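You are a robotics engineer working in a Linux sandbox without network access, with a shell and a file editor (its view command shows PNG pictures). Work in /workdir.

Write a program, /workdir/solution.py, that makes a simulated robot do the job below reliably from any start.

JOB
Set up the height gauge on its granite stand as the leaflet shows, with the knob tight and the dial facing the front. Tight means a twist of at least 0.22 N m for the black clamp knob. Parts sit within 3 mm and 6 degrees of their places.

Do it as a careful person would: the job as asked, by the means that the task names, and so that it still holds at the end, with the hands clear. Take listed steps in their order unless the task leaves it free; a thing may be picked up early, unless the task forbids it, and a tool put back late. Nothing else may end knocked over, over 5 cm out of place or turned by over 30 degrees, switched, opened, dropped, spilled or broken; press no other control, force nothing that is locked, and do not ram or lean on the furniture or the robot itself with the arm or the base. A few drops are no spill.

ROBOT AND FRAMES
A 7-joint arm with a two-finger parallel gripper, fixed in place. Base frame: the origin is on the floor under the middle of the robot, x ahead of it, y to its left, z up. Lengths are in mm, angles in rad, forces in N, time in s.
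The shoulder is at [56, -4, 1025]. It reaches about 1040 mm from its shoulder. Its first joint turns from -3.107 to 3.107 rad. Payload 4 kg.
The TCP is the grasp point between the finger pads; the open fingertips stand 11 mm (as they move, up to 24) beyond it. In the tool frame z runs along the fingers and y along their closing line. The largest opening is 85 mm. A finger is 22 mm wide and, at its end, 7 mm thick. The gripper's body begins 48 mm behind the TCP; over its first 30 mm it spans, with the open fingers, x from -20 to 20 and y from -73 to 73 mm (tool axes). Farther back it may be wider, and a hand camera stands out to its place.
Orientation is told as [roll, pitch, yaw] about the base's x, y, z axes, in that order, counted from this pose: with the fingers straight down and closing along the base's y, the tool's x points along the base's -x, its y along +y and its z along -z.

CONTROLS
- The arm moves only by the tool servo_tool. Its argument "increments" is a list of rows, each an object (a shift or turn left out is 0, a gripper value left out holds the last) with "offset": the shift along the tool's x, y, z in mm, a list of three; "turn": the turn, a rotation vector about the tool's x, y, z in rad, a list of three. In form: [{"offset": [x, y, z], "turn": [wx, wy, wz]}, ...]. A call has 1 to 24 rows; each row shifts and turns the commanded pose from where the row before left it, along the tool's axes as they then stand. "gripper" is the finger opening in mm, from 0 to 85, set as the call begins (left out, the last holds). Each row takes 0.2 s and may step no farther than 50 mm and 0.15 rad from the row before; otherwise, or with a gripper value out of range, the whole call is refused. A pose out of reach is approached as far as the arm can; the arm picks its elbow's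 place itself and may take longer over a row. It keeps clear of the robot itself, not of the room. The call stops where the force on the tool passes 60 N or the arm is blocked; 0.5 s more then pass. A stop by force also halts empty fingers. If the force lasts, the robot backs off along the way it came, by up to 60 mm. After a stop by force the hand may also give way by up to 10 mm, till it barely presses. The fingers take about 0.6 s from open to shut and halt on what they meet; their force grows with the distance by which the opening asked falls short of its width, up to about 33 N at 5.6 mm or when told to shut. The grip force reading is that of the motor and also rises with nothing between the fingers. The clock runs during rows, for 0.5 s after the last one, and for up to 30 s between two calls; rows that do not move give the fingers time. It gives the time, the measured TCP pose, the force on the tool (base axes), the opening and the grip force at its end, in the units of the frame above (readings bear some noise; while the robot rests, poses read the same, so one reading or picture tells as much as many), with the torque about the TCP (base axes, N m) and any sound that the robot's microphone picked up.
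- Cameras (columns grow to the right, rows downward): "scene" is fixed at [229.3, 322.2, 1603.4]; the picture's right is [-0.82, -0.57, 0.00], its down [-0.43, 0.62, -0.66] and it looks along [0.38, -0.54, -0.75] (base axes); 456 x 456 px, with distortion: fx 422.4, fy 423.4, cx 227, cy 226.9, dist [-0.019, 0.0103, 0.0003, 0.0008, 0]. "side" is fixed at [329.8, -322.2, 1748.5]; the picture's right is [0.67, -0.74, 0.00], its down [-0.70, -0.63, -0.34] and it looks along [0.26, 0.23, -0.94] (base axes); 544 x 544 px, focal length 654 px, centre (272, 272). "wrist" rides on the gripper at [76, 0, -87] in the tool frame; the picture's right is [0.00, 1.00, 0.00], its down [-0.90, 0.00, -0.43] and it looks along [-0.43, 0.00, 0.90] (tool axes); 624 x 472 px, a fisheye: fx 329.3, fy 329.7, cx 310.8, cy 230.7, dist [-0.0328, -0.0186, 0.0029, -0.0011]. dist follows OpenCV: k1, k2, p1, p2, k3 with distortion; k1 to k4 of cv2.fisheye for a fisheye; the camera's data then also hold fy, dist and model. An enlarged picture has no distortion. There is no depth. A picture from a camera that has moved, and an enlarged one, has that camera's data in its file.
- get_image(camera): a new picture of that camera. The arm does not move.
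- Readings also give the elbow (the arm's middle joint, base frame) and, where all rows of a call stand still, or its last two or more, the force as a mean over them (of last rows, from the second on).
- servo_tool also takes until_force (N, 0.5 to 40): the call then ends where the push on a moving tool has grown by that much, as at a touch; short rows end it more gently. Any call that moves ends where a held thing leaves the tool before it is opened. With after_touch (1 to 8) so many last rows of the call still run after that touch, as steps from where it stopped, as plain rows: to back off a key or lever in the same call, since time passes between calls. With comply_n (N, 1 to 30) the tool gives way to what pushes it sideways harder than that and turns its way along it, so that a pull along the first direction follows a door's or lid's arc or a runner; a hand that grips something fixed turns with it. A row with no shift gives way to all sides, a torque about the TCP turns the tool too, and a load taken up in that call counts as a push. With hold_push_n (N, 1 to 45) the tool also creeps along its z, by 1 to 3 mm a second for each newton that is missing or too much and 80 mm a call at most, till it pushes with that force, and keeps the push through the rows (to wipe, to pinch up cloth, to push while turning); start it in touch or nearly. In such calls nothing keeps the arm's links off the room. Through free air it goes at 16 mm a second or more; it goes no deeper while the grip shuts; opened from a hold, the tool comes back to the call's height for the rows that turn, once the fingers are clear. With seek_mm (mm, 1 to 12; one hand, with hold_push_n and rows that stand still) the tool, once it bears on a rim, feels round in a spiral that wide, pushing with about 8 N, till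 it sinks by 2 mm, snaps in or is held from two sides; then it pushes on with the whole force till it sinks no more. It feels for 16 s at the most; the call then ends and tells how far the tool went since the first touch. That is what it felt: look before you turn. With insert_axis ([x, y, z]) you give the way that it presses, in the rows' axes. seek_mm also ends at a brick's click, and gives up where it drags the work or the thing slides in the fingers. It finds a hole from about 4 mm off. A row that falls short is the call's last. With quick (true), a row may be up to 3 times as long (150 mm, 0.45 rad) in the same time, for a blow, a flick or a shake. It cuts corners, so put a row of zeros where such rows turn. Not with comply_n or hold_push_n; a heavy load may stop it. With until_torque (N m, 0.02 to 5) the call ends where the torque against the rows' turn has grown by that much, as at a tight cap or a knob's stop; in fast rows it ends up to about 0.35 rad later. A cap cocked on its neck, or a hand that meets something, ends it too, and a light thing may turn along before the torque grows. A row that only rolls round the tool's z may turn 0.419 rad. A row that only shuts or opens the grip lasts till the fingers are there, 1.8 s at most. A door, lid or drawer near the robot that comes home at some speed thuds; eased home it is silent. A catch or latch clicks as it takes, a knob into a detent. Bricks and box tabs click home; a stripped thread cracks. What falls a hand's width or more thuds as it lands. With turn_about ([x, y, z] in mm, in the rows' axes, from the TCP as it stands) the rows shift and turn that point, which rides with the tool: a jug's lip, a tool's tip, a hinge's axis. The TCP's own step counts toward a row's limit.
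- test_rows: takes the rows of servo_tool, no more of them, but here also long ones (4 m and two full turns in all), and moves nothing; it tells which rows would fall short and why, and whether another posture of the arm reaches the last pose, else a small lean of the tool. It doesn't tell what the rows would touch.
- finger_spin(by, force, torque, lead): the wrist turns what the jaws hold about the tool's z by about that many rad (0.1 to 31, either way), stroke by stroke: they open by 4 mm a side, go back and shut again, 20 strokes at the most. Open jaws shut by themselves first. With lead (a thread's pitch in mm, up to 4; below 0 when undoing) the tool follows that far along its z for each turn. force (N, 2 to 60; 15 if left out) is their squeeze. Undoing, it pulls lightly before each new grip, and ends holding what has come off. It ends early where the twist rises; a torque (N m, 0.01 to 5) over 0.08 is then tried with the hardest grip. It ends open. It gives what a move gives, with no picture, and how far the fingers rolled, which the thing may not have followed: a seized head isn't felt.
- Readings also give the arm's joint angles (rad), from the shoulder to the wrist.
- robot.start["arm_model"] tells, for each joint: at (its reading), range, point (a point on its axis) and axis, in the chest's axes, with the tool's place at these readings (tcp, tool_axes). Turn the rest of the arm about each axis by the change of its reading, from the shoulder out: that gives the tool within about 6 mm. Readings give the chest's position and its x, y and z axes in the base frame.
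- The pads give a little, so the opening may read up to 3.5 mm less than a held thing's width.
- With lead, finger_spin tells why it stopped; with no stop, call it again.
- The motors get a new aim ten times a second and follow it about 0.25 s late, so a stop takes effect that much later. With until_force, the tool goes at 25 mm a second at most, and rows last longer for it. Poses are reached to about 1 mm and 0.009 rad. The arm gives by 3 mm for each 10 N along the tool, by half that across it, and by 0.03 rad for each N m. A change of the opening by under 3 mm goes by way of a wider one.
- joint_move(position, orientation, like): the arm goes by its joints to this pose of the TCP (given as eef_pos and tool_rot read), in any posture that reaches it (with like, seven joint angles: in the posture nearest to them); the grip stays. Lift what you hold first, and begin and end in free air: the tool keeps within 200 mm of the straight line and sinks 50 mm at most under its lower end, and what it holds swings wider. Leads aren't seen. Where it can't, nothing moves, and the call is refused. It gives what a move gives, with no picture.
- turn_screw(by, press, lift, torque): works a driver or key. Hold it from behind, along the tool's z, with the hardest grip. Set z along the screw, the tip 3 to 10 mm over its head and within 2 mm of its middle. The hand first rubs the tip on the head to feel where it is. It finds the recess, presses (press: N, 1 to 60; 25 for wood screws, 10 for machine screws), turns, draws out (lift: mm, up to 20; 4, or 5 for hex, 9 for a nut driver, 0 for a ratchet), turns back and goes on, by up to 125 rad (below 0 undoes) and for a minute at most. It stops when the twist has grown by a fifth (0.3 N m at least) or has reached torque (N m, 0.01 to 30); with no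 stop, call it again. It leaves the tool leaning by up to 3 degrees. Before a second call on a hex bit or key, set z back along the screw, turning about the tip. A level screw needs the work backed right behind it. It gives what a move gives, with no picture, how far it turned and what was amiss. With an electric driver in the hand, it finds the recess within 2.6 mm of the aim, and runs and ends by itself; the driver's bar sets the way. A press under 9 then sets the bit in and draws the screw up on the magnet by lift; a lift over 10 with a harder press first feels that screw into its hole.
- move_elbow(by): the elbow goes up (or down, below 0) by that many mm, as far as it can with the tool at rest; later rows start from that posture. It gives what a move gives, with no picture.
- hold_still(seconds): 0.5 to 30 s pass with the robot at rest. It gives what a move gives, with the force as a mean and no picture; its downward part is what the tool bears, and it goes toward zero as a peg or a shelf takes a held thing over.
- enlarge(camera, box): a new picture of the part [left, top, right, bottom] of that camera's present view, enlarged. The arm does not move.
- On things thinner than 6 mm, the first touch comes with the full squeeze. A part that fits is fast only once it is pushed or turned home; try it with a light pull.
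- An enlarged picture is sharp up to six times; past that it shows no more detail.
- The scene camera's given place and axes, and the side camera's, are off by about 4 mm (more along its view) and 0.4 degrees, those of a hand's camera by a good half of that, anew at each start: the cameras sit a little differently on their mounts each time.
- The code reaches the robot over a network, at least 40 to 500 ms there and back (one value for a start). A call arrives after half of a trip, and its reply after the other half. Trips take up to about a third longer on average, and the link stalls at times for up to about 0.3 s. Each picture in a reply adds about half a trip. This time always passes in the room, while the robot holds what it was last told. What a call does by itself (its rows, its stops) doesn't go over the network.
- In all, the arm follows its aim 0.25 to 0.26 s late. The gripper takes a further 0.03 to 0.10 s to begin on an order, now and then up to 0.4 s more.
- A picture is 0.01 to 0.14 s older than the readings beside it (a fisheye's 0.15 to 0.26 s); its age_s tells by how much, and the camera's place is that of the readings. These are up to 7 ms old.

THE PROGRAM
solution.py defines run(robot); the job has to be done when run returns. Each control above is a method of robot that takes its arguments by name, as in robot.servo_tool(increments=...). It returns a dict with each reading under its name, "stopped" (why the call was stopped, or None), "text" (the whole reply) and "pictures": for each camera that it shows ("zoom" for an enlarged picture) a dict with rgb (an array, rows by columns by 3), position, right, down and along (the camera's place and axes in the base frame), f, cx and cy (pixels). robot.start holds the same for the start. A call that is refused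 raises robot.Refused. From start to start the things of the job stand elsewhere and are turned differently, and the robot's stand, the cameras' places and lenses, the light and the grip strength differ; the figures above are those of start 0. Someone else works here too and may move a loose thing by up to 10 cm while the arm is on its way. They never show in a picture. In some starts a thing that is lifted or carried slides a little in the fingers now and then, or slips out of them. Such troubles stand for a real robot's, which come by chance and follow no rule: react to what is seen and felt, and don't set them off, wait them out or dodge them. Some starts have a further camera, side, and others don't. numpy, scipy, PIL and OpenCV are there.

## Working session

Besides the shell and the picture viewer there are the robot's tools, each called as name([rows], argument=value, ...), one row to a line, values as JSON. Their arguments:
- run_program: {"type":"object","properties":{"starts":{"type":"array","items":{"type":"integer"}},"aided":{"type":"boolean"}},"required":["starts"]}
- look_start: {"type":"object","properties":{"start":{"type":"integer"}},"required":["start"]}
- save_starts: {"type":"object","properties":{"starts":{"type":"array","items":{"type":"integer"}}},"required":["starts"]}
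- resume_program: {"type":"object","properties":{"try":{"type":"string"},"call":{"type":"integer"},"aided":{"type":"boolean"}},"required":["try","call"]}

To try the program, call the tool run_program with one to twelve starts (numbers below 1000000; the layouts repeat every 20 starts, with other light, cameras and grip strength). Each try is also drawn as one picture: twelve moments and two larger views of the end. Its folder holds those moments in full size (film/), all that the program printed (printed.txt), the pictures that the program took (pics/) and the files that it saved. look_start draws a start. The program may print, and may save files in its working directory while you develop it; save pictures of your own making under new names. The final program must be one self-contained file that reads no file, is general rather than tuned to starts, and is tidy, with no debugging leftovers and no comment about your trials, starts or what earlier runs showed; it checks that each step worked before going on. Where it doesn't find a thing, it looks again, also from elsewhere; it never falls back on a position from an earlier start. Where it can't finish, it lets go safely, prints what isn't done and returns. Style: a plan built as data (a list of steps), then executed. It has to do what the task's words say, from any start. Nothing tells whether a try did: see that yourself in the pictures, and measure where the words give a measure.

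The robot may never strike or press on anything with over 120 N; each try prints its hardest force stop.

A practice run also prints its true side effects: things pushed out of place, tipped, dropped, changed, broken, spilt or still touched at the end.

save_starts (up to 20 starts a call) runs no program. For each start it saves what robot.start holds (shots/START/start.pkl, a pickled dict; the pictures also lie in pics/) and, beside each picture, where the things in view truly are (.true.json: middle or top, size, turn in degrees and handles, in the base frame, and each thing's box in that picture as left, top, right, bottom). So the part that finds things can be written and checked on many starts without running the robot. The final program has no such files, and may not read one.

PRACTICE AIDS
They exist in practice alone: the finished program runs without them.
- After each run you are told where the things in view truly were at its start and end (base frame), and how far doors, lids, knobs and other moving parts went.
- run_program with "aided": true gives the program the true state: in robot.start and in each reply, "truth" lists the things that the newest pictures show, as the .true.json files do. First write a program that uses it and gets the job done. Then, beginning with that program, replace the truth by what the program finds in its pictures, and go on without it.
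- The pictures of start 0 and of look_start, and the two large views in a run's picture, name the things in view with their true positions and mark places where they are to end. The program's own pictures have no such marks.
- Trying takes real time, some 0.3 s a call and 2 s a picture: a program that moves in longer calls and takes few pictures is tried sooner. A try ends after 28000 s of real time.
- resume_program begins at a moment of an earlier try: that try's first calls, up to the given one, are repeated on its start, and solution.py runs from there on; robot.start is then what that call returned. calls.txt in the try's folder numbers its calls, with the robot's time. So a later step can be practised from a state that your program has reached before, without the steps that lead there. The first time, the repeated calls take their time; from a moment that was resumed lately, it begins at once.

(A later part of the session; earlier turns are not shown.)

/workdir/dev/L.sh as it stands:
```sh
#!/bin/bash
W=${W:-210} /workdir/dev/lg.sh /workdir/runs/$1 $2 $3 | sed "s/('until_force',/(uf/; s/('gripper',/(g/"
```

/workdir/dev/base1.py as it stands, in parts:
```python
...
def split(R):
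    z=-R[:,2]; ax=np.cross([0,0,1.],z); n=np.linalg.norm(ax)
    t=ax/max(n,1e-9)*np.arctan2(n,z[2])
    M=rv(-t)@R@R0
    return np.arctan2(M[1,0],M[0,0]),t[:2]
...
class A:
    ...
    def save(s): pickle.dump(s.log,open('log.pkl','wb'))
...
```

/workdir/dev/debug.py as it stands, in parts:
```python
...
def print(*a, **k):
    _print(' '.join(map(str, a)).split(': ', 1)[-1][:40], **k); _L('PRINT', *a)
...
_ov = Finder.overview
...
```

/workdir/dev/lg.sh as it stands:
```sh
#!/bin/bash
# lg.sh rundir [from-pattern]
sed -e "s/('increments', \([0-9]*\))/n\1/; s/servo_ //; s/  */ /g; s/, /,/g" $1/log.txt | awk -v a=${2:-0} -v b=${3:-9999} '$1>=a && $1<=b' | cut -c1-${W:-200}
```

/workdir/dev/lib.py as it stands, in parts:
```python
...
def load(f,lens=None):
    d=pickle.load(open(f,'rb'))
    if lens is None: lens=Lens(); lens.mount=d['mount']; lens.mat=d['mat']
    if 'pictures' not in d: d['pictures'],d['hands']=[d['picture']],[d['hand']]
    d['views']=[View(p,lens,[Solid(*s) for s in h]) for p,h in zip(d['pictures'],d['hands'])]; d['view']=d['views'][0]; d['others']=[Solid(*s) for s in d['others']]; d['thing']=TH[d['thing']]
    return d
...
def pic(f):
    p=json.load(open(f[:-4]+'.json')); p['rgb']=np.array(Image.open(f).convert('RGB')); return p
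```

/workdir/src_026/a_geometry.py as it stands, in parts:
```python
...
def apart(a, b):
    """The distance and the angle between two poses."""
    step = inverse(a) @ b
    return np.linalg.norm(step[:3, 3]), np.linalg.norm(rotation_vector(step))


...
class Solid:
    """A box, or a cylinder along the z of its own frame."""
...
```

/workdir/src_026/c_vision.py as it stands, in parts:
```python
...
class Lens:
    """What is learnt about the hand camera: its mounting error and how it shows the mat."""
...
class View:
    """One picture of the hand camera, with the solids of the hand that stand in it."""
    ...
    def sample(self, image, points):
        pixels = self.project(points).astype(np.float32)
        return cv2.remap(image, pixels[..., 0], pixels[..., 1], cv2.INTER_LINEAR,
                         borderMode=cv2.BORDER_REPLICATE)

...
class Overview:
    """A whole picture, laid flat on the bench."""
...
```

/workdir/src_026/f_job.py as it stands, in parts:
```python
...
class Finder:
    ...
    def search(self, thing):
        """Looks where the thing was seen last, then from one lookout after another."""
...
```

run_program(starts=[112,113,114,115,116,117,118,119], aided=true)

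```text
start 112: the program ran to its end; ended at 2411 s after 901 calls; force stops 0; side effects: hg sleeve on the floor; picture: runs/026_start112/film.png
truly, at the start (base frame, mm): granite gauge stand middle [501.0, -117.0, 831.0], turned 158.0 degrees; round anvil middle [357.0, -87.0, 752.0], turned -57.0 degrees; brass height sleeve middle [439.0, 169.0, 794.0], turned -6.0 degrees; blue gauge arm middle [643.0, -398.0, 752.0], turned -49.0 degrees; dial gauge middle [638.0, -195.0, 749.0], turned -174.0 degrees; black clamp knob middle [396.0, -307.0, 751.0], turned -90.0 degrees; red hose plug middle [475.0, 294.0, 748.0], turned -176.0 degrees; yellow hose plug middle [525.0, 294.0, 748.0], turned -176.0 degrees; green hose plug middle [425.0, 294.0, 748.0], turned -176.0 degrees; anvil holder middle [420.0, 40.0, 747.0], turned -90.0 degrees; blue hose plug middle [375.0, 294.0, 748.0], turned -176.0 degrees; leaflet middle [790.0, -70.0, 873.0], turned -91.0 degrees
truly, at the end (base frame, mm): granite gauge stand middle [501.0, -117.0, 831.0], turned 158.0 degrees; round anvil middle [511.0, -90.0, 780.0], turned -98.0 degrees; brass height sleeve middle [945.0, -505.0, 16.0], turned 163.0 degrees; blue gauge arm middle [643.0, -398.0, 752.0], turned -49.0 degrees; dial gauge middle [638.0, -195.0, 749.0], turned -174.0 degrees; black clamp knob middle [396.0, -307.0, 751.0], turned -90.0 degrees; blue hose plug middle [375.0, 294.0, 748.0], turned -176.0 degrees; green hose plug middle [425.0, 294.0, 748.0], turned -176.0 degrees; red hose plug middle [475.0, 294.0, 748.0], turned -176.0 degrees; anvil holder middle [420.0, 40.0, 747.0], turned -90.0 degrees; yellow hose plug middle [525.0, 294.0, 748.0], turned -176.0 degrees
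the round anvil slipped out of the finge
the brass sleeve slipped out of the fing
the brass sleeve is not found
the arm fell short
the arm fell short
the brass sleeve is not found
the arm fell short
the arm fell short
the brass sleeve is not found
        ^^^^^^^^^^^^^^^^^^^^^^^^^^^^^
SystemError: call cap

start 113: the program ran to its end; ended at 3035 s after 901 calls; force stops 0; side effects: none; picture: runs/026_start113/film.png
truly, at the start (base frame, mm): granite gauge stand middle [700.0, -95.0, 831.0], turned 90.0 degrees; round anvil middle [750.0, 27.0, 752.0], turned -52.0 degrees; brass height sleeve middle [668.0, 104.0, 794.0], turned 107.0 degrees; blue gauge arm middle [559.0, -224.0, 752.0], turned 81.0 degrees; dial gauge middle [744.0, -244.0, 801.0], turned -115.0 degrees; black clamp knob middle [656.0, -308.0, 751.0], turned 50.0 degrees; anvil holder middle [570.0, 40.0, 747.0], turned -90.0 degrees; gauge holder middle [744.0, -245.0, 764.0], turned -115.0 degrees
truly, at the end (base frame, mm): granite gauge stand middle [700.0, -95.0, 831.0], turned 90.0 degrees; round anvil middle [845.0, 45.0, 761.0], turned 7.0 degrees; brass height sleeve middle [668.0, 107.0, 794.0], turned 107.0 degrees; blue gauge arm middle [559.0, -224.0, 752.0], turned 81.0 degrees; dial gauge middle [744.0, -244.0, 801.0], turned -115.0 degrees; black clamp knob middle [656.0, -308.0, 751.0], turned 50.0 degrees; blue hose plug middle [525.0, 295.0, 748.0], turned -176.0 degrees; green hose plug middle [575.0, 295.0, 748.0], turned -176.0 degrees; anvil holder middle [570.0, 40.0, 747.0], turned -90.0 degrees; red hose plug middle [625.0, 295.0, 748.0], turned -176.0 degrees
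the round anvil slipped out of the finge
the round anvil is not found
the round anvil is not found
the round anvil is not found
the round anvil is not found
the round anvil is not where it was
no grip brings the round anvil to its pl
        ^^^^^^^^^^^^^^^^^^^^^^^^^^^^^
SystemError: call cap

start 114: the program ran to its end; ended at 661 s after 243 calls; force stops 0; side effects: none; picture: runs/026_start114/film.png
truly, at the start (base frame, mm): granite gauge stand middle [714.0, -4.0, 831.0], turned -108.0 degrees; round anvil middle [522.0, 2.0, 752.0], turned 158.0 degrees; brass height sleeve middle [708.0, 177.0, 794.0], turned -97.0 degrees; blue gauge arm middle [547.0, -140.0, 752.0], turned -49.0 degrees; dial gauge middle [752.0, -170.0, 801.0], turned -92.0 degrees; black clamp knob middle [571.0, -277.0, 751.0], turned 53.0 degrees
truly, at the end (base frame, mm): granite gauge stand middle [714.0, -4.0, 831.0], turned -108.0 degrees; round anvil middle [686.0, 6.0, 780.0], turned -87.0 degrees; brass height sleeve middle [747.0, -14.0, 832.0], turned -112.0 degrees; blue gauge arm middle [718.0, -5.0, 898.0], turned -108.0 degrees; dial gauge middle [686.0, 6.0, 923.0], turned -108.0 degrees; black clamp knob middle [747.0, -14.0, 921.0], turned 66.0 degrees; anvil holder middle [570.0, 140.0, 747.0], turned -90.0 degrees
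the round anvil slipped out of the finge
the black knob slipped out of the finger
The height gauge is set up.

start 115: the program ran to its end; ended at 2523 s after 867 calls; force stops 0; side effects: hg knob on the floor; picture: runs/026_start115/film.png
truly, at the start (base frame, mm): granite gauge stand middle [589.0, 46.0, 831.0], turned -129.0 degrees; round anvil middle [589.0, 269.0, 752.0], turned -93.0 degrees; brass height sleeve middle [518.0, 268.0, 794.0], turned 96.0 degrees; blue gauge arm middle [398.0, 185.0, 752.0], turned 169.0 degrees; dial gauge middle [543.0, -115.0, 801.0], turned -111.0 degrees; black clamp knob middle [654.0, -222.0, 751.0], turned 96.0 degrees; blue hose plug middle [425.0, 444.0, 748.0], turned -176.0 degrees; green hose plug middle [475.0, 444.0, 748.0], turned -176.0 degrees; anvil holder middle [470.0, 190.0, 747.0], turned -90.0 degrees; red hose plug middle [525.0, 444.0, 748.0], turned -176.0 degrees; yellow hose plug middle [575.0, 444.0, 748.0], turned -176.0 degrees
truly, at the end (base frame, mm): granite gauge stand middle [589.0, 46.0, 831.0], turned -129.0 degrees; round anvil middle [566.0, 65.0, 780.0], turned 128.0 degrees; brass height sleeve middle [616.0, 25.0, 832.0], turned 75.0 degrees; blue gauge arm middle [592.0, 44.0, 897.0], turned -129.0 degrees; dial gauge middle [543.0, -115.0, 801.0], turned -111.0 degrees; black clamp knob middle [42.0, -297.0, 16.0], turned -88.0 degrees; gauge holder middle [543.0, -115.0, 764.0], turned -111.0 degrees; anvil holder middle [470.0, 190.0, 747.0], turned -90.0 degrees
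the black knob slipped out of the finger
the black knob is not found
the black knob is not found
the black knob is not found
the black knob is not found
the black knob is not found
screw the knob on tight; put the dial ga

start 116: the program ran to its end; ended at 856 s after 355 calls; force stops 0; side effects: none; picture: runs/026_start116/film.png
truly, at the start (base frame, mm): granite gauge stand middle [625.0, 17.0, 831.0], turned -101.0 degrees; round anvil middle [421.0, 292.0, 752.0], turned 51.0 degrees; brass height sleeve middle [553.0, 329.0, 794.0], turned -138.0 degrees; blue gauge arm middle [625.0, 181.0, 752.0], turned -108.0 degrees; dial gauge middle [693.0, -167.0, 801.0], turned -126.0 degrees; black clamp knob middle [478.0, -89.0, 751.0], turned 27.0 degrees; gauge holder middle [694.0, -167.0, 764.0], turned -126.0 degrees; worn felt middle [540.0, -430.0, 752.0], turned -90.0 degrees; anvil holder middle [470.0, 190.0, 747.0], turned -90.0 degrees
truly, at the end (base frame, mm): granite gauge stand middle [626.0, 17.0, 831.0], turned -101.0 degrees; round anvil middle [596.0, 23.0, 780.0], turned 60.0 degrees; brass height sleeve middle [659.0, 10.0, 832.0], turned -169.0 degrees; blue gauge arm middle [630.0, 16.0, 898.0], turned -102.0 degrees; dial gauge middle [596.0, 23.0, 923.0], turned -101.0 degrees; black clamp knob middle [660.0, 10.0, 921.0], turned -40.0 degrees; anvil holder middle [470.0, 190.0, 747.0], turned -90.0 degrees
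the round anvil slipped out of the finge
the black knob slipped out of the finger
The height gauge is set up.

start 117: the program ran to its end; ended at 806 s after 337 calls; force stops 0; side effects: none; picture: runs/026_start117/film.png
truly, at the start (base frame, mm): granite gauge stand middle [623.0, 7.0, 831.0], turned -99.0 degrees; round anvil middle [475.0, 44.0, 752.0], turned -18.0 degrees; brass height sleeve middle [607.0, 176.0, 794.0], turned 151.0 degrees; blue gauge arm middle [472.0, -204.0, 752.0], turned 155.0 degrees; dial gauge middle [657.0, -171.0, 801.0], turned -94.0 degrees; black clamp knob middle [732.0, -240.0, 751.0], turned -110.0 degrees; anvil holder middle [520.0, 140.0, 747.0], turned -90.0 degrees; green hose plug middle [525.0, 395.0, 748.0], turned -176.0 degrees; blue hose plug middle [475.0, 395.0, 748.0], turned -176.0 degrees; red hose plug middle [575.0, 395.0, 748.0], turned -176.0 degrees; yellow hose plug middle [625.0, 395.0, 748.0], turned -176.0 degrees; leaflet middle [887.0, 109.0, 873.0], turned -99.0 degrees; gauge holder middle [657.0, -171.0, 764.0], turned -94.0 degrees
truly, at the end (base frame, mm): granite gauge stand middle [674.0, -26.0, 831.0], turned -94.0 degrees; round anvil middle [644.0, -24.0, 780.0], turned 21.0 degrees; brass height sleeve middle [709.0, -29.0, 832.0], turned 131.0 degrees; blue gauge arm middle [678.0, -26.0, 898.0], turned -95.0 degrees; dial gauge middle [644.0, -23.0, 923.0], turned -95.0 degrees; black clamp knob middle [709.0, -28.0, 921.0], turned 110.0 degrees; anvil holder middle [520.0, 140.0, 747.0], turned -90.0 degrees; gauge holder middle [657.0, -171.0, 764.0], turned -94.0 degrees
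the stand is not where it was
the round anvil slipped out of the finge
the black knob slipped out of the finger
The height gauge is set up.

start 118: the program ran to its end; ended at 665 s after 276 calls; force stops 0; side effects: none; picture: runs/026_start118/film.png
truly, at the start (base frame, mm): granite gauge stand middle [610.0, 66.0, 831.0], turned -102.0 degrees; round anvil middle [440.0, 58.0, 752.0], turned 77.0 degrees; brass height sleeve middle [405.0, 137.0, 794.0], turned -159.0 degrees; blue gauge arm middle [550.0, -167.0, 752.0], turned 169.0 degrees; dial gauge middle [632.0, -195.0, 801.0], turned -75.0 degrees; black clamp knob middle [459.0, -148.0, 751.0], turned 65.0 degrees; anvil holder middle [470.0, 190.0, 747.0], turned -90.0 degrees; gauge holder middle [632.0, -195.0, 764.0], turned -75.0 degrees; leaflet middle [836.0, -91.0, 873.0], turned -91.0 degrees
truly, at the end (base frame, mm): granite gauge stand middle [610.0, 66.0, 831.0], turned -101.0 degrees; round anvil middle [581.0, 72.0, 780.0], turned 41.0 degrees; brass height sleeve middle [644.0, 59.0, 832.0], turned 176.0 degrees; blue gauge arm middle [614.0, 65.0, 898.0], turned -102.0 degrees; dial gauge middle [581.0, 72.0, 923.0], turned -101.0 degrees; black clamp knob middle [645.0, 59.0, 921.0], turned 14.0 degrees; anvil holder middle [470.0, 190.0, 747.0], turned -90.0 degrees; gauge holder middle [632.0, -195.0, 764.0], turned -75.0 degrees
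the round anvil slipped out of the finge
the black knob slipped out of the finger
The height gauge is set up.

start 119: the program ran to its end; ended at 3857 s after 901 calls; force stops 0; side effects: none; picture: runs/026_start119/film.png
truly, at the start (base frame, mm): granite gauge stand middle [589.0, -99.0, 831.0], turned -106.0 degrees; round anvil middle [520.0, 172.0, 752.0], turned -176.0 degrees; brass height sleeve middle [656.0, 37.0, 794.0], turned 127.0 degrees; blue gauge arm middle [431.0, -121.0, 752.0], turned -149.0 degrees; dial gauge middle [645.0, -280.0, 801.0], turned -107.0 degrees; black clamp knob middle [518.0, -285.0, 751.0], turned 153.0 degrees; anvil holder middle [470.0, 90.0, 747.0], turned -90.0 degrees; gauge holder middle [645.0, -280.0, 764.0], turned -107.0 degrees; leaflet middle [846.0, -27.0, 873.0], turned -80.0 degrees
truly, at the end (base frame, mm): granite gauge stand middle [589.0, -99.0, 831.0], turned -106.0 degrees; round anvil middle [559.0, -91.0, 780.0], turned -166.0 degrees; brass height sleeve middle [622.0, -109.0, 832.0], turned 112.0 degrees; blue gauge arm middle [593.0, -100.0, 898.0], turned -106.0 degrees; dial gauge middle [185.0, -19.0, 55.0], turned 170.0 degrees; black clamp knob middle [622.0, -109.0, 921.0], turned -114.0 degrees; leaflet middle [846.0, -27.0, 873.0], turned -80.0 degrees; gauge holder middle [646.0, -281.0, 764.0], turned -107.0 degrees; anvil holder middle [470.0, 90.0, 747.0], turned -90.0 degrees
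the blue arm is not where it was
the black knob slipped out of the finger
the dial gauge slipped out of the finger
the arm fell short
the dial gauge is not found
the dial gauge is not found
the dial gauge is not found
        ^^^^^^^^^^^^^^^^^^^^^^^^^^^^^
SystemError: call cap
```

```bash
cd /workdir && for s in 112 113 115 119; do echo == $s; grep -a "FAULT\|PRINT\|!!" runs/026_start$s/log.txt | tr -s ' ' | cut -c1-170 | head -14; done; echo; grep -a "recognise\|>> search\|fit \|FIT\|plan_move" runs/026_start113/log.txt | tr -s ' ' | cut -c1-175 | sed -n 14,75p
```

```text
== 112
 0 0.0 FAULTS [('anvil', 'lift', 68, [0.34, 0.34, 0.0]), ('sleeve', 'hover', [-46.0, -38.0, 0.0])]
 48 97.8 FAULT ('anvil', 'lift', 68, [0.34, 0.34, 0.0])
 51 104.8 !! pick Trouble('the round anvil slipped out of the fingers')
 51 104.8 PRINT put the anvil into the socket: the round anvil slipped out of the fingers
115 227.6 FAULT ('sleeve', 'hover', [-46.0, -38.0, 0.0])
118 234.3 !! insert Trouble('the brass sleeve slipped out of the fingers')
118 234.3 PRINT put the sleeve over the column: the brass sleeve slipped out of the fingers
273 669.1 !! search Trouble('the brass sleeve is not found')
273 669.1 PRINT put the sleeve over the column: the brass sleeve is not found
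356 913.0 !! examine Trouble('the arm fell short')
356 913.0 PRINT put the sleeve over the column: the arm fell short
358 915.0 !! straighten Trouble('the hand does not get clear')
360 917.2 !! search Trouble('the arm fell short')
360 917.2 PRINT put the sleeve over the column: the arm fell short
== 113
 0 0.0 FAULTS [('arm', 'lift', 45, [-0.08, -0.38, 0.0]), ('anvil', 'lift', 67, [0.36, 0.39, 0.0])]
 50 116.5 FAULT ('anvil', 'lift', 67, [0.36, 0.39, 0.0])
 53 124.2 !! pick Trouble('the round anvil slipped out of the fingers')
 53 124.2 PRINT put the anvil into the socket: the round anvil slipped out of the fingers
194 599.4 !! search Trouble('the round anvil is not found')
194 599.4 PRINT put the anvil into the socket: the round anvil is not found
335 1086.9 !! search Trouble('the round anvil is not found')
335 1086.9 PRINT put the anvil into the socket: the round anvil is not found
479 1586.4 !! search Trouble('the round anvil is not found')
479 1586.4 PRINT put the anvil into the socket: the round anvil is not found
622 2063.2 !! search Trouble('the round anvil is not found')
622 2063.2 PRINT put the anvil into the socket: the round anvil is not found
647 2163.2 !! grip Trouble('the round anvil is not where it was')
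647 2163.2 PRINT put the anvil into the socket: the round anvil is not where it was
== 115
 0 0.0 FAULTS [('knob', 'hover', [-56.0, 17.0, 0.0]), ('dial', 'lift', 64, [0.37, 0.18, 0.0])]
161 322.2 FAULT ('knob', 'hover', [-56.0, 17.0, 0.0])
164 329.3 !! insert Trouble('the black knob slipped out of the fingers')
164 329.3 PRINT screw the knob on tight: the black knob slipped out of the fingers
306 773.4 !! search Trouble('the black knob is not found')
306 773.4 PRINT screw the knob on tight: the black knob is not found
446 1225.2 !! search Trouble('the black knob is not found')
446 1225.2 PRINT screw the knob on tight: the black knob is not found
588 1668.2 !! search Trouble('the black knob is not found')
588 1668.2 PRINT screw the knob on tight: the black knob is not found
729 2101.7 !! search Trouble('the black knob is not found')
729 2101.7 PRINT screw the knob on tight: the black knob is not found
867 2522.7 !! search Trouble('the black knob is not found')
867 2522.7 PRINT screw the knob on tight: the black knob is not found
== 119
 0 0.0 FAULTS [('knob', 'hover', [-31.0, -37.0, 0.0]), ('dial', 'lift', 81, [0.39, 0.55, 0.0])]
111 199.9 !! grip Trouble('the blue arm is not where it was')
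111 199.9 PRINT put the arm onto the column: the blue arm is not where it was
188 332.8 FAULT ('knob', 'hover', [-31.0, -37.0, 0.0])
191 339.2 !! insert Trouble('the black knob slipped out of the fingers')
191 339.2 PRINT screw the knob on tight: the black knob slipped out of the fingers
310 731.1 FAULT ('dial', 'lift', 81, [0.39, 0.55, 0.0])
313 738.6 !! pick Trouble('the dial gauge slipped out of the fingers')
313 738.6 PRINT put the dial gauge into the arm, facing the front: the dial gauge slipped out of the fingers
365 1043.8 !! examine Trouble('the arm fell short')
365 1043.8 PRINT put the dial gauge into the arm, facing the front: the arm fell short
509 1787.9 !! search Trouble('the dial gauge is not found')
509 1787.9 PRINT put the dial gauge into the arm, facing the front: the dial gauge is not found
653 2497.4 !! search Trouble('the dial gauge is not found')

 35 83.3 >> fit round anvil
 39 90.8 fit round anvil 0.88 n 252 [749.75 26.68 751.82] yaw 0.1 tilt 0.0 | true [750.0, 27.0, 752.0] -52.0 0
 39 90.8 >> plan_move round anvil
 39 90.8 << plan_move cost 1.19 w 42 pick [749.76 26.68 774.33 -0. 0. 4.49] [692.66 0. 1.26 1.31] to 0.0 [729.89 -94.74 779.99] yaw 90.0 tilt 0.0 cpu 0.9
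 46 108.5 fit round anvil 0.79 n 223 [749.22 26.23 751.9 ] yaw 17.0 tilt 0.0 | true [750.0, 27.0, 752.0] -52.0 0
 56 130.0 >> fit round anvil
 56 130.0 >> search round anvil
 67 157.8 recognise round anvil 2 share 0.48 merit 2.08 [ 826.59 -241.13 754.19] yaw -23.4 tilt 59.1 | true [845.0, 45.0, 761.0] 7.0 90 cpu 8.4
 75 186.1 recognise round anvil 2 share 0.33 merit 0.95 [613.64 -71.87 793.28] yaw -0.2 tilt 60.5 | true [845.0, 45.0, 761.0] 7.0 90 cpu 7.7
 84 216.4 recognise round anvil 2 share 0.28 merit 0.79 [577.57 36.03 757.09] yaw 178.5 tilt 161.8 | true [845.0, 45.0, 761.0] 7.0 90 cpu 8.0
 91 240.3 recognise round anvil 2 share 0.34 merit 1.22 [ 734.48 -240.2 807.08] yaw -15.9 tilt 46.2 | true [845.0, 45.0, 761.0] 7.0 90 cpu 7.3
101 274.0 recognise round anvil 2 share 0.27 merit 0.73 [ 740.93 -201.27 818.8 ] yaw 135.6 tilt 89.9 | true [845.0, 45.0, 761.0] 7.0 90 cpu 9.0
107 295.9 recognise round anvil 2 share 0.35 merit 1.08 [ 551.48 -200.98 780.24] yaw -38.8 tilt 113.3 | true [845.0, 45.0, 761.0] 7.0 90 cpu 7.7
117 329.8 recognise round anvil 2 share 0.36 merit 1.26 [ 813.17 -110.2 762.73] yaw -41.2 tilt 57.2 | true [845.0, 45.0, 761.0] 7.0 90 cpu 9.2
125 359.4 recognise round anvil 2 share 0.27 merit 0.86 [ 657.75 -173.85 770.91] yaw 57.4 tilt 79.0 | true [845.0, 45.0, 761.0] 7.0 90 cpu 10.4
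135 396.2 recognise round anvil 2 share 0.27 merit 0.93 [ 742.16 -233.56 805.59] yaw -91.0 tilt 50.2 | true [845.0, 45.0, 761.0] 7.0 90 cpu 9.1
142 420.4 recognise round anvil 2 share 0.32 merit 0.74 [ 580.62 -232.42 768.33] yaw 88.0 tilt 102.5 | true [845.0, 45.0, 761.0] 7.0 90 cpu 8.0
152 454.1 recognise round anvil 2 share 0.30 merit 0.88 [ 614.75 -124.31 792.75] yaw 0.8 tilt 61.3 | true [845.0, 45.0, 761.0] 7.0 90 cpu 9.5
160 485.0 recognise round anvil 2 share 0.37 merit 1.37 [811.22 -86.86 781.69] yaw -51.0 tilt 64.1 | true [845.0, 45.0, 761.0] 7.0 90 cpu 9.1
170 519.1 recognise round anvil 2 share 0.22 merit 0.41 [413.97 55.33 755.57] yaw -3.3 tilt 90.2 | true [845.0, 45.0, 761.0] 7.0 90 cpu 5.0
178 543.2 recognise round anvil 2 share 0.15 merit 0.33 [438.6 80.61 790.81] yaw -136.7 tilt 88.2 | true [845.0, 45.0, 761.0] 7.0 90 cpu 4.7
187 572.5 recognise round anvil 2 share 0.28 merit 0.89 [595.4 37.37 779.24] yaw 34.3 tilt 122.2 | true [845.0, 45.0, 761.0] 7.0 90 cpu 9.3
194 599.4 recognise round anvil 2 share 0.33 merit 0.65 [ 586.31 -235.67 758.97] yaw 81.4 tilt 98.0 | true [845.0, 45.0, 761.0] 7.0 90 cpu 9.8
195 612.1 >> fit round anvil
195 612.1 >> search round anvil
207 641.6 recognise round anvil 2 share 0.48 merit 2.16 [ 820.62 -240.75 765.22] yaw 33.3 tilt 59.6 | true [845.0, 45.0, 761.0] 7.0 90 cpu 9.1
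213 664.5 recognise round anvil 2 share 0.25 merit 0.76 [580.27 34.3 759.15] yaw 12.8 tilt 59.4 | true [845.0, 45.0, 761.0] 7.0 90 cpu 9.7
222 697.8 recognise round anvil 2 share 0.33 merit 1.10 [578.94 49. 760.34] yaw -25.0 tilt 58.2 | true [845.0, 45.0, 761.0] 7.0 90 cpu 9.5
229 723.6 recognise round anvil 2 share 0.41 merit 1.35 [ 840.11 -104.73 769.43] yaw 26.5 tilt 119.4 | true [845.0, 45.0, 761.0] 7.0 90 cpu 7.0
239 756.8 recognise round anvil 2 share 0.31 merit 0.83 [ 742.02 -202.24 820.32] yaw 133.3 tilt 89.9 | true [845.0, 45.0, 761.0] 7.0 90 cpu 9.2
245 780.6 recognise round anvil 2 share 0.27 merit 0.75 [577.93 35.61 756.64] yaw 178.5 tilt 161.6 | true [845.0, 45.0, 761.0] 7.0 90 cpu 9.6
255 817.8 recognise round anvil 2 share 0.37 merit 1.40 [807.72 -74.76 778.89] yaw 23.0 tilt 57.2 | true [845.0, 45.0, 761.0] 7.0 90 cpu 9.8
263 847.6 recognise round anvil 2 share 0.27 merit 0.66 [ 699.19 -213. 755.05] yaw -31.3 tilt 57.1 | true [845.0, 45.0, 761.0] 7.0 90 cpu 9.0
273 883.0 recognise round anvil 2 share 0.37 merit 0.87 [ 584.39 -236.21 760.58] yaw 143.8 tilt 101.3 | true [845.0, 45.0, 761.0] 7.0 90 cpu 8.0
280 906.0 recognise round anvil 2 share 0.34 merit 1.05 [614.66 -75.86 793.53] yaw 0.6 tilt 62.9 | true [845.0, 45.0, 761.0] 7.0 90 cpu 8.4
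290 941.0 recognise round anvil 2 share 0.40 merit 1.10 [613.3 -53.28 794.94] yaw -0.5 tilt 64.3 | true [845.0, 45.0, 761.0] 7.0 90 cpu 9.8
298 971.1 recognise round anvil 2 share 0.33 merit 1.01 [ 615.32 -129.99 792.25] yaw 1.2 tilt 62.1 | true [845.0, 45.0, 761.0] 7.0 90 cpu 8.2
308 1004.0 recognise round anvil 2 share 0.22 merit 0.41 [411.98 56.03 756.98] yaw -4.5 tilt 90.1 | true [845.0, 45.0, 761.0] 7.0 90 cpu 5.1
317 1030.1 recognise round anvil 2 share 0.18 merit 0.41 [437.12 80.52 793.86] yaw 18.9 tilt 89.9 | true [845.0, 45.0, 761.0] 7.0 90 cpu 4.6
327 1060.2 recognise round anvil 2 share 0.10 merit 0.18 [470.2 136.91 778.54] yaw -40.5 tilt 145.6 | true [845.0, 45.0, 761.0] 7.0 90 cpu 3.4
335 1086.9 recognise round anvil 2 share 0.33 merit 0.64 [ 585.82 -235.61 759.25] yaw 79.7 tilt 97.9 | true [845.0, 45.0, 761.0] 7.0 90 cpu 9.4
336 1099.2 >> fit round anvil
336 1099.2 >> search round anvil
348 1131.8 recognise round anvil 2 share 0.55 merit 2.55 [ 798.33 -220.84 781.48] yaw 45.8 tilt 62.1 | true [845.0, 45.0, 761.0] 7.0 90 cpu 8.9
356 1160.6 recognise round anvil 2 share 0.31 merit 0.89 [613.74 -61.32 793.11] yaw 0.3 tilt 60.5 | true [845.0, 45.0, 761.0] 7.0 90 cpu 10.0
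365 1193.3 recognise round anvil 2 share 0.25 merit 0.77 [580.09 33.91 760. ] yaw 45.7 tilt 61.1 | true [845.0, 45.0, 761.0] 7.0 90 cpu 9.4
372 1218.5 recognise round anvil 2 share 0.34 merit 1.22 [ 734.31 -241.45 807. ] yaw -12.5 tilt 44.9 | true [845.0, 45.0, 761.0] 7.0 90 cpu 8.6
382 1253.5 recognise round anvil 2 share 0.25 merit 0.84 [ 720.13 -222.08 813.16] yaw 10.5 tilt 66.2 | true [845.0, 45.0, 761.0] 7.0 90 cpu 8.3
390 1284.8 recognise round anvil 2 share 0.28 merit 0.67 [ 541.47 -159.97 805.63] yaw -48.8 tilt 65.5 | true [845.0, 45.0, 761.0] 7.0 90 cpu 8.0
400 1318.7 recognise round anvil 2 share 0.30 merit 0.94 [595.58 47.86 779.37] yaw -41.9 tilt 121.6 | true [845.0, 45.0, 761.0] 7.0 90 cpu 8.6
407 1342.7 recognise round anvil 2 share 0.25 merit 0.68 [ 698.4 -194.55 799.77] yaw 4.7 tilt 90.0 | true [845.0, 45.0, 761.0] 7.0 90 cpu 9.9
417 1378.7 recognise round anvil 2 share 0.30 merit 1.03 [ 743.6 -231.8 806.17] yaw -12.7 tilt 52.0 | true [845.0, 45.0, 761.0] 7.0 90 cpu 8.1
424 1401.9 recognise round anvil 2 share 0.31 merit 0.72 [ 580.35 -232.69 768.91] yaw 88.0 tilt 102.5 | true [845.0, 45.0, 761.0] 7.0 90 cpu 7.9
434 1435.7 recognise round anvil 2 share 0.34 merit 0.89 [ 640.72 -150.66 765. ] yaw 71.6 tilt 71.5 | true [845.0, 45.0, 761.0] 7.0 90 cpu 8.8
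442 1465.9 recognise round anvil 2 share 0.46 merit 1.78 [850.49 -96.51 765.97] yaw 37.1 tilt 117.0 | true [845.0, 45.0, 761.0] 7.0 90 cpu 8.8
453 1502.1 recognise round anvil 2 share 0.10 merit 0.22 [447.98 69.63 759.55] yaw -53.9 tilt 88.3 | true [845.0, 45.0, 761.0] 7.0 90 cpu 4.0
461 1524.5 recognise round anvil 2 share 0.19 merit 0.34 [413.97 56.96 754.2 ] yaw -5.9 tilt 90.1 | true [845.0, 45.0, 761.0] 7.0 90 cpu 5.4
472 1560.3 recognise round anvil 2 share 0.22 merit 0.38 [ 586.23 -236.94 758.62] yaw 102.3 tilt 91.9 | true [845.0, 45.0, 761.0] 7.0 90 cpu 8.3
479 1586.4 recognise round anvil 2 share 0.25 merit 0.64 [473.98 186.22 760.19] yaw -90.2 tilt 96.3 | true [845.0, 45.0, 761.0] 7.0 90 cpu 3.2
480 1592.5 >> fit round anvil
480 1592.5 >> search round anvil
492 1621.6 recognise round anvil 2 share 0.36 merit 1.10 [614.04 -61.76 792.98] yaw 1.3 tilt 60.8 | true [845.0, 45.0, 761.0] 7.0 90 cpu 8.1
```

View /workdir/runs/026_start113/film.png

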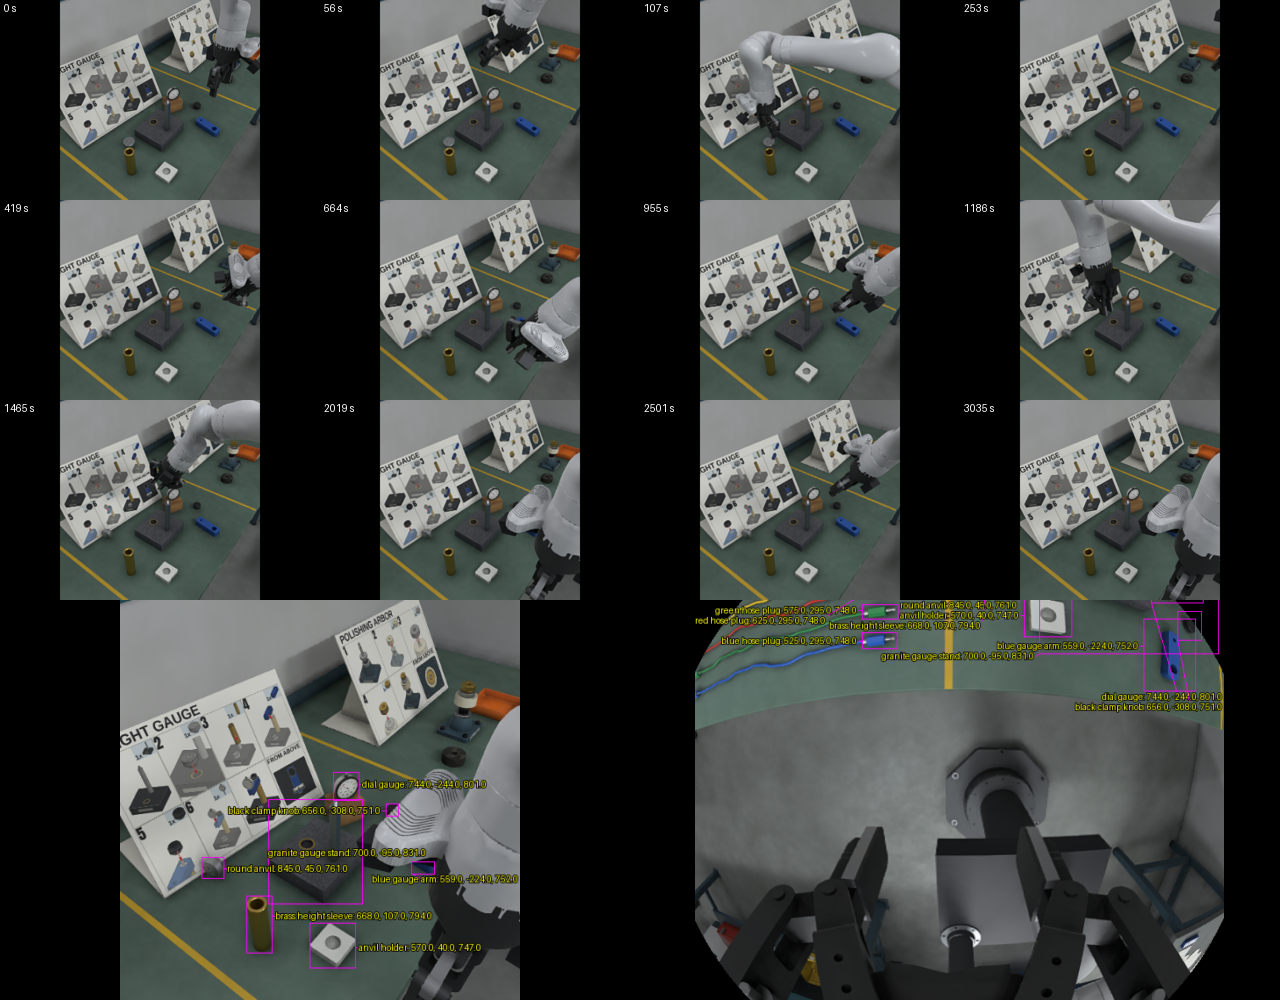

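```bash
cd /workdir && for f in runs/02[56]_start*/log.txt; do echo "$(echo $f | cut -c6-17) $(grep -a 'END dial\|END blue' $f | sed 's/.*END//; s/dial gauge/D/; s/blue arm/A/' | tr -s ' ' | tr '\n' ' ') $(grep -a TRUE $f | sed 's/.*gauge/g/')"; done; W=200 dev/L.sh 026_start112 352 362; W=200 dev/L.sh 026_start119 361 368
```

```text
025_start100  A [0. 0. 0.] [-0. 0. 0.]  D [-1.2 0.98 -0.63] [-0.27 -0.32 0.14]  g [-2, 1, -1] t0 y0
025_start101  A [ 0. -0. -0.] [-0. 0. 0.]  D [-0.33 0.2 -0.24] [0.09 0.13 0.63]  g [0, 0, -1] t0 y0
025_start102  A [ 0. 0. -0.] [-0. -0. 0.]  D [0.2 0. 0.22] [ 0.2 -0.01 0.42]  g [0, 0, -1] t0 y0
025_start103  A [ 0. -0. -0.] [0. 0. 0.]  D [-0.2 0.28 0.73] [-0.03 0.09 0.2 ]  g [-1, 1, -1] t0 y0
025_start104  A [ 0. 0. -0.] [-0. 0. -0.]  D [-0.65 0.26 0.28] [-0.3 0.05 -0.06]  g [-1, 0, -1] t0 y0
025_start105  A [ 187.5 -161.29 -143.49] [ 0.72 -0.14 -50.41]  D [ 193.47 98.03 -119.2 ] [-0.26 -0.23 29.52]  g [194, 99, -123] t0 y29
025_start106  A [0. 0. 0.] [-0. 0. -0.]  D [-1.14 -0.34 0.06] [ 0.03 -0.15 -0.08]  g [-2, 0, -1] t0 y0
025_start107  A [ 0. -0. 0.] [ 0. -0. -0.]  D [ 0.23 0.29 -0.29] [ 0.19 0.11 -0. ]  g [0, 0, -1] t0 y0
025_start108  A [ 0. -0. 0.] [-0. -0. -0.]  D [ 0.07 -0.02 0.4 ] [ 0.04 -0.18 0.19]  g [-1, 0, -1] t0 y0
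025_start109  A [ 0. -0. -0.] [ 0. 0. -0.]  D [ 0.21 0.37 -0.07] [0.28 0.11 0.3 ]  g [0, 0, -1] t0 y0
025_start110  A [ 0. -0. -0.] [ 0. -0. -0.]  D [-0.18 0.45 0.38] [-0.71 -0.06 -0.17]  g [0, 1, -1] t0 y0
025_start111  A [ 0. -0. -0.] [-0. 0. 0.]  D [0.66 0.81 0.07] [ 0.03 -0.2 -0.64]  g [1, 0, -1] t0 y0
026_start112  A [-253.36 143.18 -148.73] [ 0.89 -0.64 152.82]  D [-148.63 32.64 -193.1 ] [87.45 22.35 22.42]  g [-156, 51, -175] t90 y27
026_start113  A [-120.39 134.09 -143.94] [-0.51 -0.09 -8.71]  D [-147.94 -19.18 -121.27] [ -0.27 1.47 156.04]  g [-149, -14, -123] t0 y155
026_start114  A [-0. 0. 0.] [-0. 0. -0.]  D [-1.03 -0.17 1.5 ] [-0.22 0.13 -0.25]  g [-1, 1, -1] t0 y0
026_start115  A [0.16 0.24 0.42] [2.01 0.39 0.03]  D [ 157.08 92.76 -117.32] [-0.48 -0.3 17.55]  g [154, 96, -123] t0 y18
026_start116  A [0. 0. 0.] [-0. -0. -0.]  D [0.06 0.5 0.08] [0.12 0.13 0.4 ]  g [0, 0, -1] t0 y0
026_start117  A [-0. -0. -0.] [-0. -0. -0.]  D [ 0.03 -0.54 0.13] [-0.14 0.12 -0.4 ]  g [-1, 0, -1] t0 y0
026_start118  A [0. 0. 0.] [ 0. 0. -0.]  D [-0.52 0.73 0.63] [-0.06 -0.02 0.08]  g [0, 1, -1] t0 y0
026_start119  A [ 0.32 0.56 -0.12] [-0. -0.02 -0.29]  g [34, -380, -869] t90 y-84
353 903.9 >> examine brass sleeve
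354 907.6 . move_e ('by',40.11619422443414) p [620.9,-200.4,1070.0] F [0.4,-0.3,-0.1] T [0.01,-0.03,-0.01] w 17.8 j [-3.0,-2.1,-0.8,1.2] 
354 907.6 TEXT {'out of reach,approached as far as the arm can': 'row 1'} 
355 911.2 . n15 p [531.2,-305.8,1017.3] F [-0.5,0.3,-0.2] T [0.01,-0.01,-0.01] w 17.8 j [-3.1,-1.8,-1.0,1.2] 
356 913.0 . n14 p [505.5,-336.7,1000.9] F [0.3,-1.3,0.7] T [0.03,0.03,0.02] w 17.8 j [-3.1,-1.6,-1.2,1.3] 
356 913.0 TEXT {'out of reach,approached as far as the arm can': 'row 6 (row 6: joint 1 at its end (1 is at the shoulder); short by 13.0 mm and 0.087 rad)'} 
356 913.0 !! examine Trouble('the arm fell short')
356 913.0 PRINT put the sleeve over the column: the arm fell short
356 913.0 >> recover
356 913.0 >> straighten
357 914.0 . move_e ('by',118.34227584000178) p [505.5,-336.8,1001.0] F [-0.7,0.0,-0.4] T [0.0,0.01,-0.01] w 17.8 j [-3.1,-1.6,-1.2,1.3] 
357 914.0 TEXT {'out of reach,approached as far as the arm can': 'row 1'} 
358 915.0 . n8 p [507.3,-335.5,1007.8] F [-0.1,1.0,0.3] T [0.0,0.02,0.0] w 17.8 j [-3.1,-1.5,-1.3,1.4] 
358 915.0 TEXT {'out of reach,approached as far as the arm can': 'row 2 (row 2: joint 1 at its end (1 is at the shoulder); short by 14.0 mm and 0.052 rad)'} 
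358 915.0 !! straighten Trouble('the hand does not get clear')
358 915.0 >> fit brass sleeve
358 915.0 >> find brass sleeve
358 915.0 >> search brass sleeve
359 916.2 . move_e ('by',143.25671239576354) p [507.5,-335.4,1007.7] F [0.0,0.4,-0.8] T [-0.03,-0.01,-0.01] w 17.8 j [-3.1,-1.6,-1.2,1.3] 
359 916.2 TEXT {'out of reach,approached as far as the arm can': 'row 1'} 
360 917.2 . n7 p [508.3,-333.4,1012.3] F [-0.4,0.3,-0.4] T [-0.02,-0.02,-0.02] w 17.8 j [-3.1,-1.6,-1.1,1.3] 
360 917.2 TEXT {'out of reach,approached as far as the arm can': 'row 2 (row 2: joint 1 at its end (1 is at the shoulder); short by 8.0 mm and 0.07 rad)'} 
360 917.2 !! search Trouble('the arm fell short')
360 917.2 PRINT put the sleeve over the column: the arm fell short
360 917.2 >> recover
360 917.2 >> straighten
361 918.2 . move_e ('by',108.72084276141209) p [508.3,-333.3,1012.1] F [0.1,-0.6,0.6] T [-0.01,-0.03,0.0] w 17.8 j [-3.1,-1.6,-1.1,1.3] 
361 918.2 TEXT {'out of reach,approached as far as the arm can': 'row 1'} 
362 919.2 . n7 p [510.1,-331.4,1018.2] F [-0.6,-0.2,-0.1] T [-0.03,-0.01,-0.01] w 17.8 j [-3.1,-1.5,-1.2,1.4] 
362 919.2 TEXT {'out of reach,approached as far as the arm can': 'row 2 (row 2: joint 1 at its end (1 is at the shoulder); short by 13.0 mm and 0.052 rad)'} 
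361 1004.9 . n19 p [436.5,-85.2,993.3] F [0.3,-0.2,-0.5] T [0.0,0.0,-0.01] w 18.0 j [-2.4,-2.1,0.1,0.4] 
362 1009.3 . n19 p [436.8,-123.6,997.0] F [0.0,0.3,0.3] T [-0.02,-0.04,0.0] w 18.0 j [-2.6,-2.1,-0.2,0.6] 
364 1010.4 recognise dial gauge 2 share 0.22 merit 0.92 [585.75 -88.17 781.85] yaw -90.9 tilt 84.2 | true [185.0,-19.0,55.0] 170.0 90 cpu 38.0
364 1010.4 >> examine dial gauge
365 1043.8 . n17 p [397.4,-257.2,1021.1] F [0.6,0.4,-0.8] T [0.0,0.03,0.01] w 18.0 j [-3.1,-1.5,-0.8,1.7] 
365 1043.8 TEXT {'out of reach,approached as far as the arm can': 'row 13 (row 13: joint 1 at its end (1 is at the shoulder); short by 11.0 mm and 0.07 rad)'} 
365 1043.8 !! examine Trouble('the arm fell short')
365 1043.8 PRINT put the dial gauge into the arm,facing the front: the arm fell short
365 1043.8 >> recover
365 1043.8 >> straighten
366 1044.8 . move_e ('by',117.83999402017548) p [397.3,-257.3,1021.1] F [0.0,-0.1,0.4] T [-0.01,-0.01,-0.02] w 18.0 j [-3.1,-1.6,-0.8,1.7] 
366 1044.8 TEXT {'out of reach,approached as far as the arm can': 'row 1'} 
367 1046.8 . n7 p [398.0,-258.6,1118.1] F [0.2,0.0,-0.4] T [0.02,0.01,0.0] w 18.0 j [-3.1,-1.5,-0.7,1.8] 
368 1055.3 . joint_ ('position',[440.0,0.0,1120.0]) ('orientation',[0.0,0.0,3.141592653589793]) ('like',[0,0.2,0,1.4,0,1.5,0]) p [440.1,0.2,1119.7] F [-0.3,-0.2,0.7] T [-0.01,-0.01,-0.01] w 18.0 j [-0
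368 1055.3 >> fit dial gauge
368 1055.3 >> find dial gauge
368 1055.3 >> search dial gauge
368 1055.3 >> has_dropped_in dial gauge
```

```bash
cd /workdir && grep -a " \. " runs/026_start119/log.txt | awk '$1>=314 && $1<=366' | sed 's/ F .* w / w /; s/(.increments., \([0-9]*\))/n\1/' | tr -s ' ' | cut -c1-110; echo; for f in runs/02[3-6]_start*/log.txt; do python - $f <<'EOF'
import sys,re,ast
m=[(int(l.split()[0]),ast.literal_eval(re.search(r' j (\[.*?\])',l).group(1))) for l in open(sys.argv[1],errors='ignore') if ' j [' in l]
bad=[n for n,j in m if abs(j[1])>1.2]
print(sys.argv[1][5:17],len(bad),bad[:1],end=' | ')
EOF
done
```

```text
314 740.0 . servo_ n3 ('gripper', 18.0) p [523.4, -216.0, 963.0] w 18.0 j [-0.7, -0.4, 0.2, 1.8] 
315 741.6 . servo_ n5 p [536.5, -230.0, 1012.3] w 18.0 j [-0.6, -0.4, 0.2, 2.0] 
316 743.5 . servo_ n7 p [535.2, -230.8, 1071.2] w 18.0 j [-0.7, -0.4, 0.2, 1.6] 
317 748.9 . servo_ n23 p [487.1, -193.8, 1090.1] w 18.0 j [-0.6, -0.2, 0.0, 0.9] 
321 774.9 . servo_ n14 p [432.8, -92.8, 1003.0] w 18.0 j [-0.6, -0.2, -0.4, 0.4] 
324 780.2 . servo_ n17 p [437.7, -54.7, 1003.0] w 18.0 j [-0.3, -0.2, -0.1, 0.3] 
325 784.2 . servo_ n17 p [442.7, -19.1, 1003.7] w 18.0 j [-0.1, -0.1, 0.2, 0.4] 
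328 819.7 . servo_ n19 p [469.2, -155.4, 1003.3] w 18.0 j [-0.4, 0.0, -0.1, 0.3] 
329 824.1 . servo_ n19 p [496.0, -286.2, 1003.1] w 18.0 j [-0.4, 0.2, -0.3, 0.4] 
332 829.5 . servo_ n17 p [514.4, -253.4, 1003.6] w 18.0 j [-0.5, -0.0, 0.0, 0.4] 
333 833.5 . servo_ n17 p [532.2, -221.2, 1003.8] w 18.0 j [-0.6, -0.2, 0.3, 0.4] 
336 858.5 . servo_ n14 p [438.5, 1.0, 1090.5] w 18.0 j [-0.5, -0.4, -0.1, 0.9] 
340 884.2 . servo_ n10 p [555.7, 83.9, 992.5] w 18.0 j [-0.1, -0.5, 0.3, 1.5] 
343 890.8 . servo_ n23 p [388.4, 13.7, 976.5] w 18.0 j [-0.3, -0.2, -0.3, 0.5] 
346 927.3 . servo_ n24 p [533.4, 117.4, 992.6] w 18.0 j [-0.1, -0.6, 0.3, 1.5] 
349 932.2 . servo_ n15 p [449.4, 117.1, 989.8] w 18.0 j [-0.4, -0.9, 0.4, 1.1] 
350 935.5 . servo_ n14 p [368.7, 115.3, 986.2] w 18.0 j [-1.3, -1.8, 0.3, 0.8] 
353 968.4 . servo_ n16 p [405.0, -53.7, 1039.3] w 18.0 j [-1.9, -2.0, 0.4, 0.9] 
354 972.2 . servo_ n16 p [441.8, -220.6, 1091.4] w 18.0 j [-1.8, -1.4, 0.1, 1.0] 
358 999.2 . servo_ n14 p [436.0, -45.5, 989.5] w 18.0 j [-2.2, -2.2, 0.6, 0.3] 
361 1004.9 . servo_ n19 p [436.5, -85.2, 993.3] w 18.0 j [-2.4, -2.1, 0.1, 0.4] 
362 1009.3 . servo_ n19 p [436.8, -123.6, 997.0] w 18.0 j [-2.6, -2.1, -0.2, 0.6] 
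365 1043.8 . servo_ n17 p [397.4, -257.2, 1021.1] w 18.0 j [-3.1, -1.5, -0.8, 1.7] 
366 1044.8 . move_e ('by', 117.83999402017548) p [397.3, -257.3, 1021.1] w 18.0 j [-3.1, -1.6, -0.8, 1.7] 

023_start77/ 0 [] | 023_start84/ 0 [] | 023_start86/ 0 [] | 023_start92/ 8 [184] | 024_start93/ 0 [] | 024_start94/ 0 [] | 025_start100 0 [] | 025_start101 0 [] | 025_start102 0 [] | 025_start103 0 [] | 025_start104 0 [] | 025_start105 3 [197] | 025_start106 2 [1] | 025_start107 0 [] | 025_start108 0 [] | 025_start109 137 [103] | 025_start110 0 [] | 025_start111 0 [] | 026_start112 74 [130] | 026_start113 47 [220] | 026_start114 0 [] | 026_start115 6 [586] | 026_start116 0 [] | 026_start117 0 [] | 026_start118 2 [1] | 026_start119 15 [350] | 
```

```bash
cd /workdir && grep -a "recognise\|>> search\|fit \|FIT\|plan_move\|PRINT" runs/026_start113/log.txt | awk '$1>=622 && $1<=700' | tr -s ' ' | cut -c1-190; ls runs/026_start113/*_ov.pkl | head -10; ls runs/026_start113/f6[3-6]*
```

```text
622 2063.2 recognise round anvil 2 share 0.23 merit 0.42 [ 585.35 -235.5 759.97] yaw 83.1 tilt 96.3 | true [845.0, 45.0, 761.0] 7.0 90 cpu 8.4
622 2063.2 PRINT put the anvil into the socket: the round anvil is not found
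624 2076.6 >> fit round anvil
624 2076.6 >> search round anvil
635 2102.6 recognise round anvil 2 share 0.27 merit 0.84 [580.3 34.31 758.84] yaw 12.7 tilt 59.3 | true [845.0, 45.0, 761.0] 7.0 90 cpu 8.2
642 2127.3 recognise round anvil 2 share 0.56 merit 2.61 [ 816.89 -225.6 775.04] yaw 5.2 tilt 59.9 | true [845.0, 45.0, 761.0] 7.0 90 cpu 8.4
642 2127.3 >> plan_move round anvil
642 2127.3 << plan_move cost 12.26 w 42 pick [ 817.78 -225.73 793.99 -0.04 -0.26 3. ] [714.18 0.05 1.13 0.18] to None [ 534. -348. 756.77] yaw -120.0 tilt 47.0 cpu 17.9
647 2163.2 FIT FAILED round anvil 0.03 n 9 [ 816.89 -225.6 775.04] yaw -8.0 tilt 59.9 | true [845.0, 45.0, 761.0] 7.0 90
647 2163.2 PRINT put the anvil into the socket: the round anvil is not where it was
649 2168.6 >> fit round anvil
656 2184.6 recognise round anvil 2 share 0.44 merit 1.63 [ 821.97 -224.04 785.33] yaw -4.7 tilt 120.1 | true [845.0, 45.0, 761.0] 7.0 90 cpu 8.7
656 2184.6 >> search round anvil
667 2224.1 recognise round anvil 2 share 0.29 merit 0.68 [ 564.68 -168.35 795.56] yaw -56.5 tilt 65.5 | true [845.0, 45.0, 761.0] 7.0 90 cpu 6.7
675 2254.6 recognise round anvil 2 share 0.28 merit 0.67 [ 555.1 -163.24 802.97] yaw -45.6 tilt 65.4 | true [845.0, 45.0, 761.0] 7.0 90 cpu 7.3
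687 2292.3 recognise round anvil 2 share 0.34 merit 1.22 [ 734.56 -240.61 807.03] yaw -14.9 tilt 46.0 | true [845.0, 45.0, 761.0] 7.0 90 cpu 6.9
696 2323.0 recognise round anvil 2 share 0.50 merit 2.19 [ 820.62 -131.99 759.01] yaw 47.2 tilt 59.3 | true [845.0, 45.0, 761.0] 7.0 90 cpu 6.5
runs/026_start113/f060_ov.pkl
runs/026_start113/f078_ov.pkl
runs/026_start113/f094_ov.pkl
runs/026_start113/f110_ov.pkl
runs/026_start113/f128_ov.pkl
runs/026_start113/f145_ov.pkl
runs/026_start113/f163_ov.pkl
runs/026_start113/f181_ov.pkl
runs/026_start113/f200_ov.pkl
runs/026_start113/f216_ov.pkl
runs/026_start113/f635_anvil_exa.jpg
runs/026_start113/f635_anvil_exa.pkl
runs/026_start113/f642_anvil_exa.jpg
runs/026_start113/f642_anvil_exa.pkl
runs/026_start113/f647_anvil_fit.jpg
runs/026_start113/f647_anvil_fit.pkl
runs/026_start113/f656_anvil_exa.jpg
runs/026_start113/f656_anvil_exa.pkl
runs/026_start113/f660_ov.pkl
runs/026_start113/f667_anvil_exa.jpg
runs/026_start113/f667_anvil_exa.pkl
```

```bash
cd /workdir && cat > /tmp/t.py <<'EOF'
exec(open('/workdir/dev/lib.py').read())
run=sys.argv[1]
ws=sorted(glob.glob(run+'/pics/*_wrist.png'))[1:4]; ims=[]
for f,w in zip(sorted(glob.glob(run+'/f*_ov.pkl'))[1:4],ws):
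    d=pickle.load(open(f,'rb')); lens=Lens(); lens.mount=d['mount']; lens.mat=d['mat']
    now=View(d['picture'],lens,[Solid(*s) for s in d['hand']]); then=View(pic(w),lens,[])
    print(apart(now.pose,then.pose))
    ov=Overview(now,d['height'])
    a,b=(np.log(v.sample(cv2.GaussianBlur(v.rgb,(0,0),1.0),ov.grid)+6) for v in (now,then))
    diff=a-b; diff-=np.median(diff[ov.shown],0); ch=np.linalg.norm(diff,axis=2)*ov.shown
    ims+= [np.uint8(np.clip(np.exp(a)-6,0,255)),np.uint8(np.dstack([np.clip(ch*400,0,255)]*3))]
Image.fromarray(np.hstack([np.vstack(ims[i:i+2]) for i in (0,2,4)])).save('pics/a.png')
EOF
python /tmp/t.py runs/026_start113
```

```text
(np.float64(1.3951215454001173), np.float64(0.005028800352582491))
(np.float64(3.1727477030710607), np.float64(0.008122927813415618))
(np.float64(4.346050909597423), np.float64(0.011825547585053905))
```

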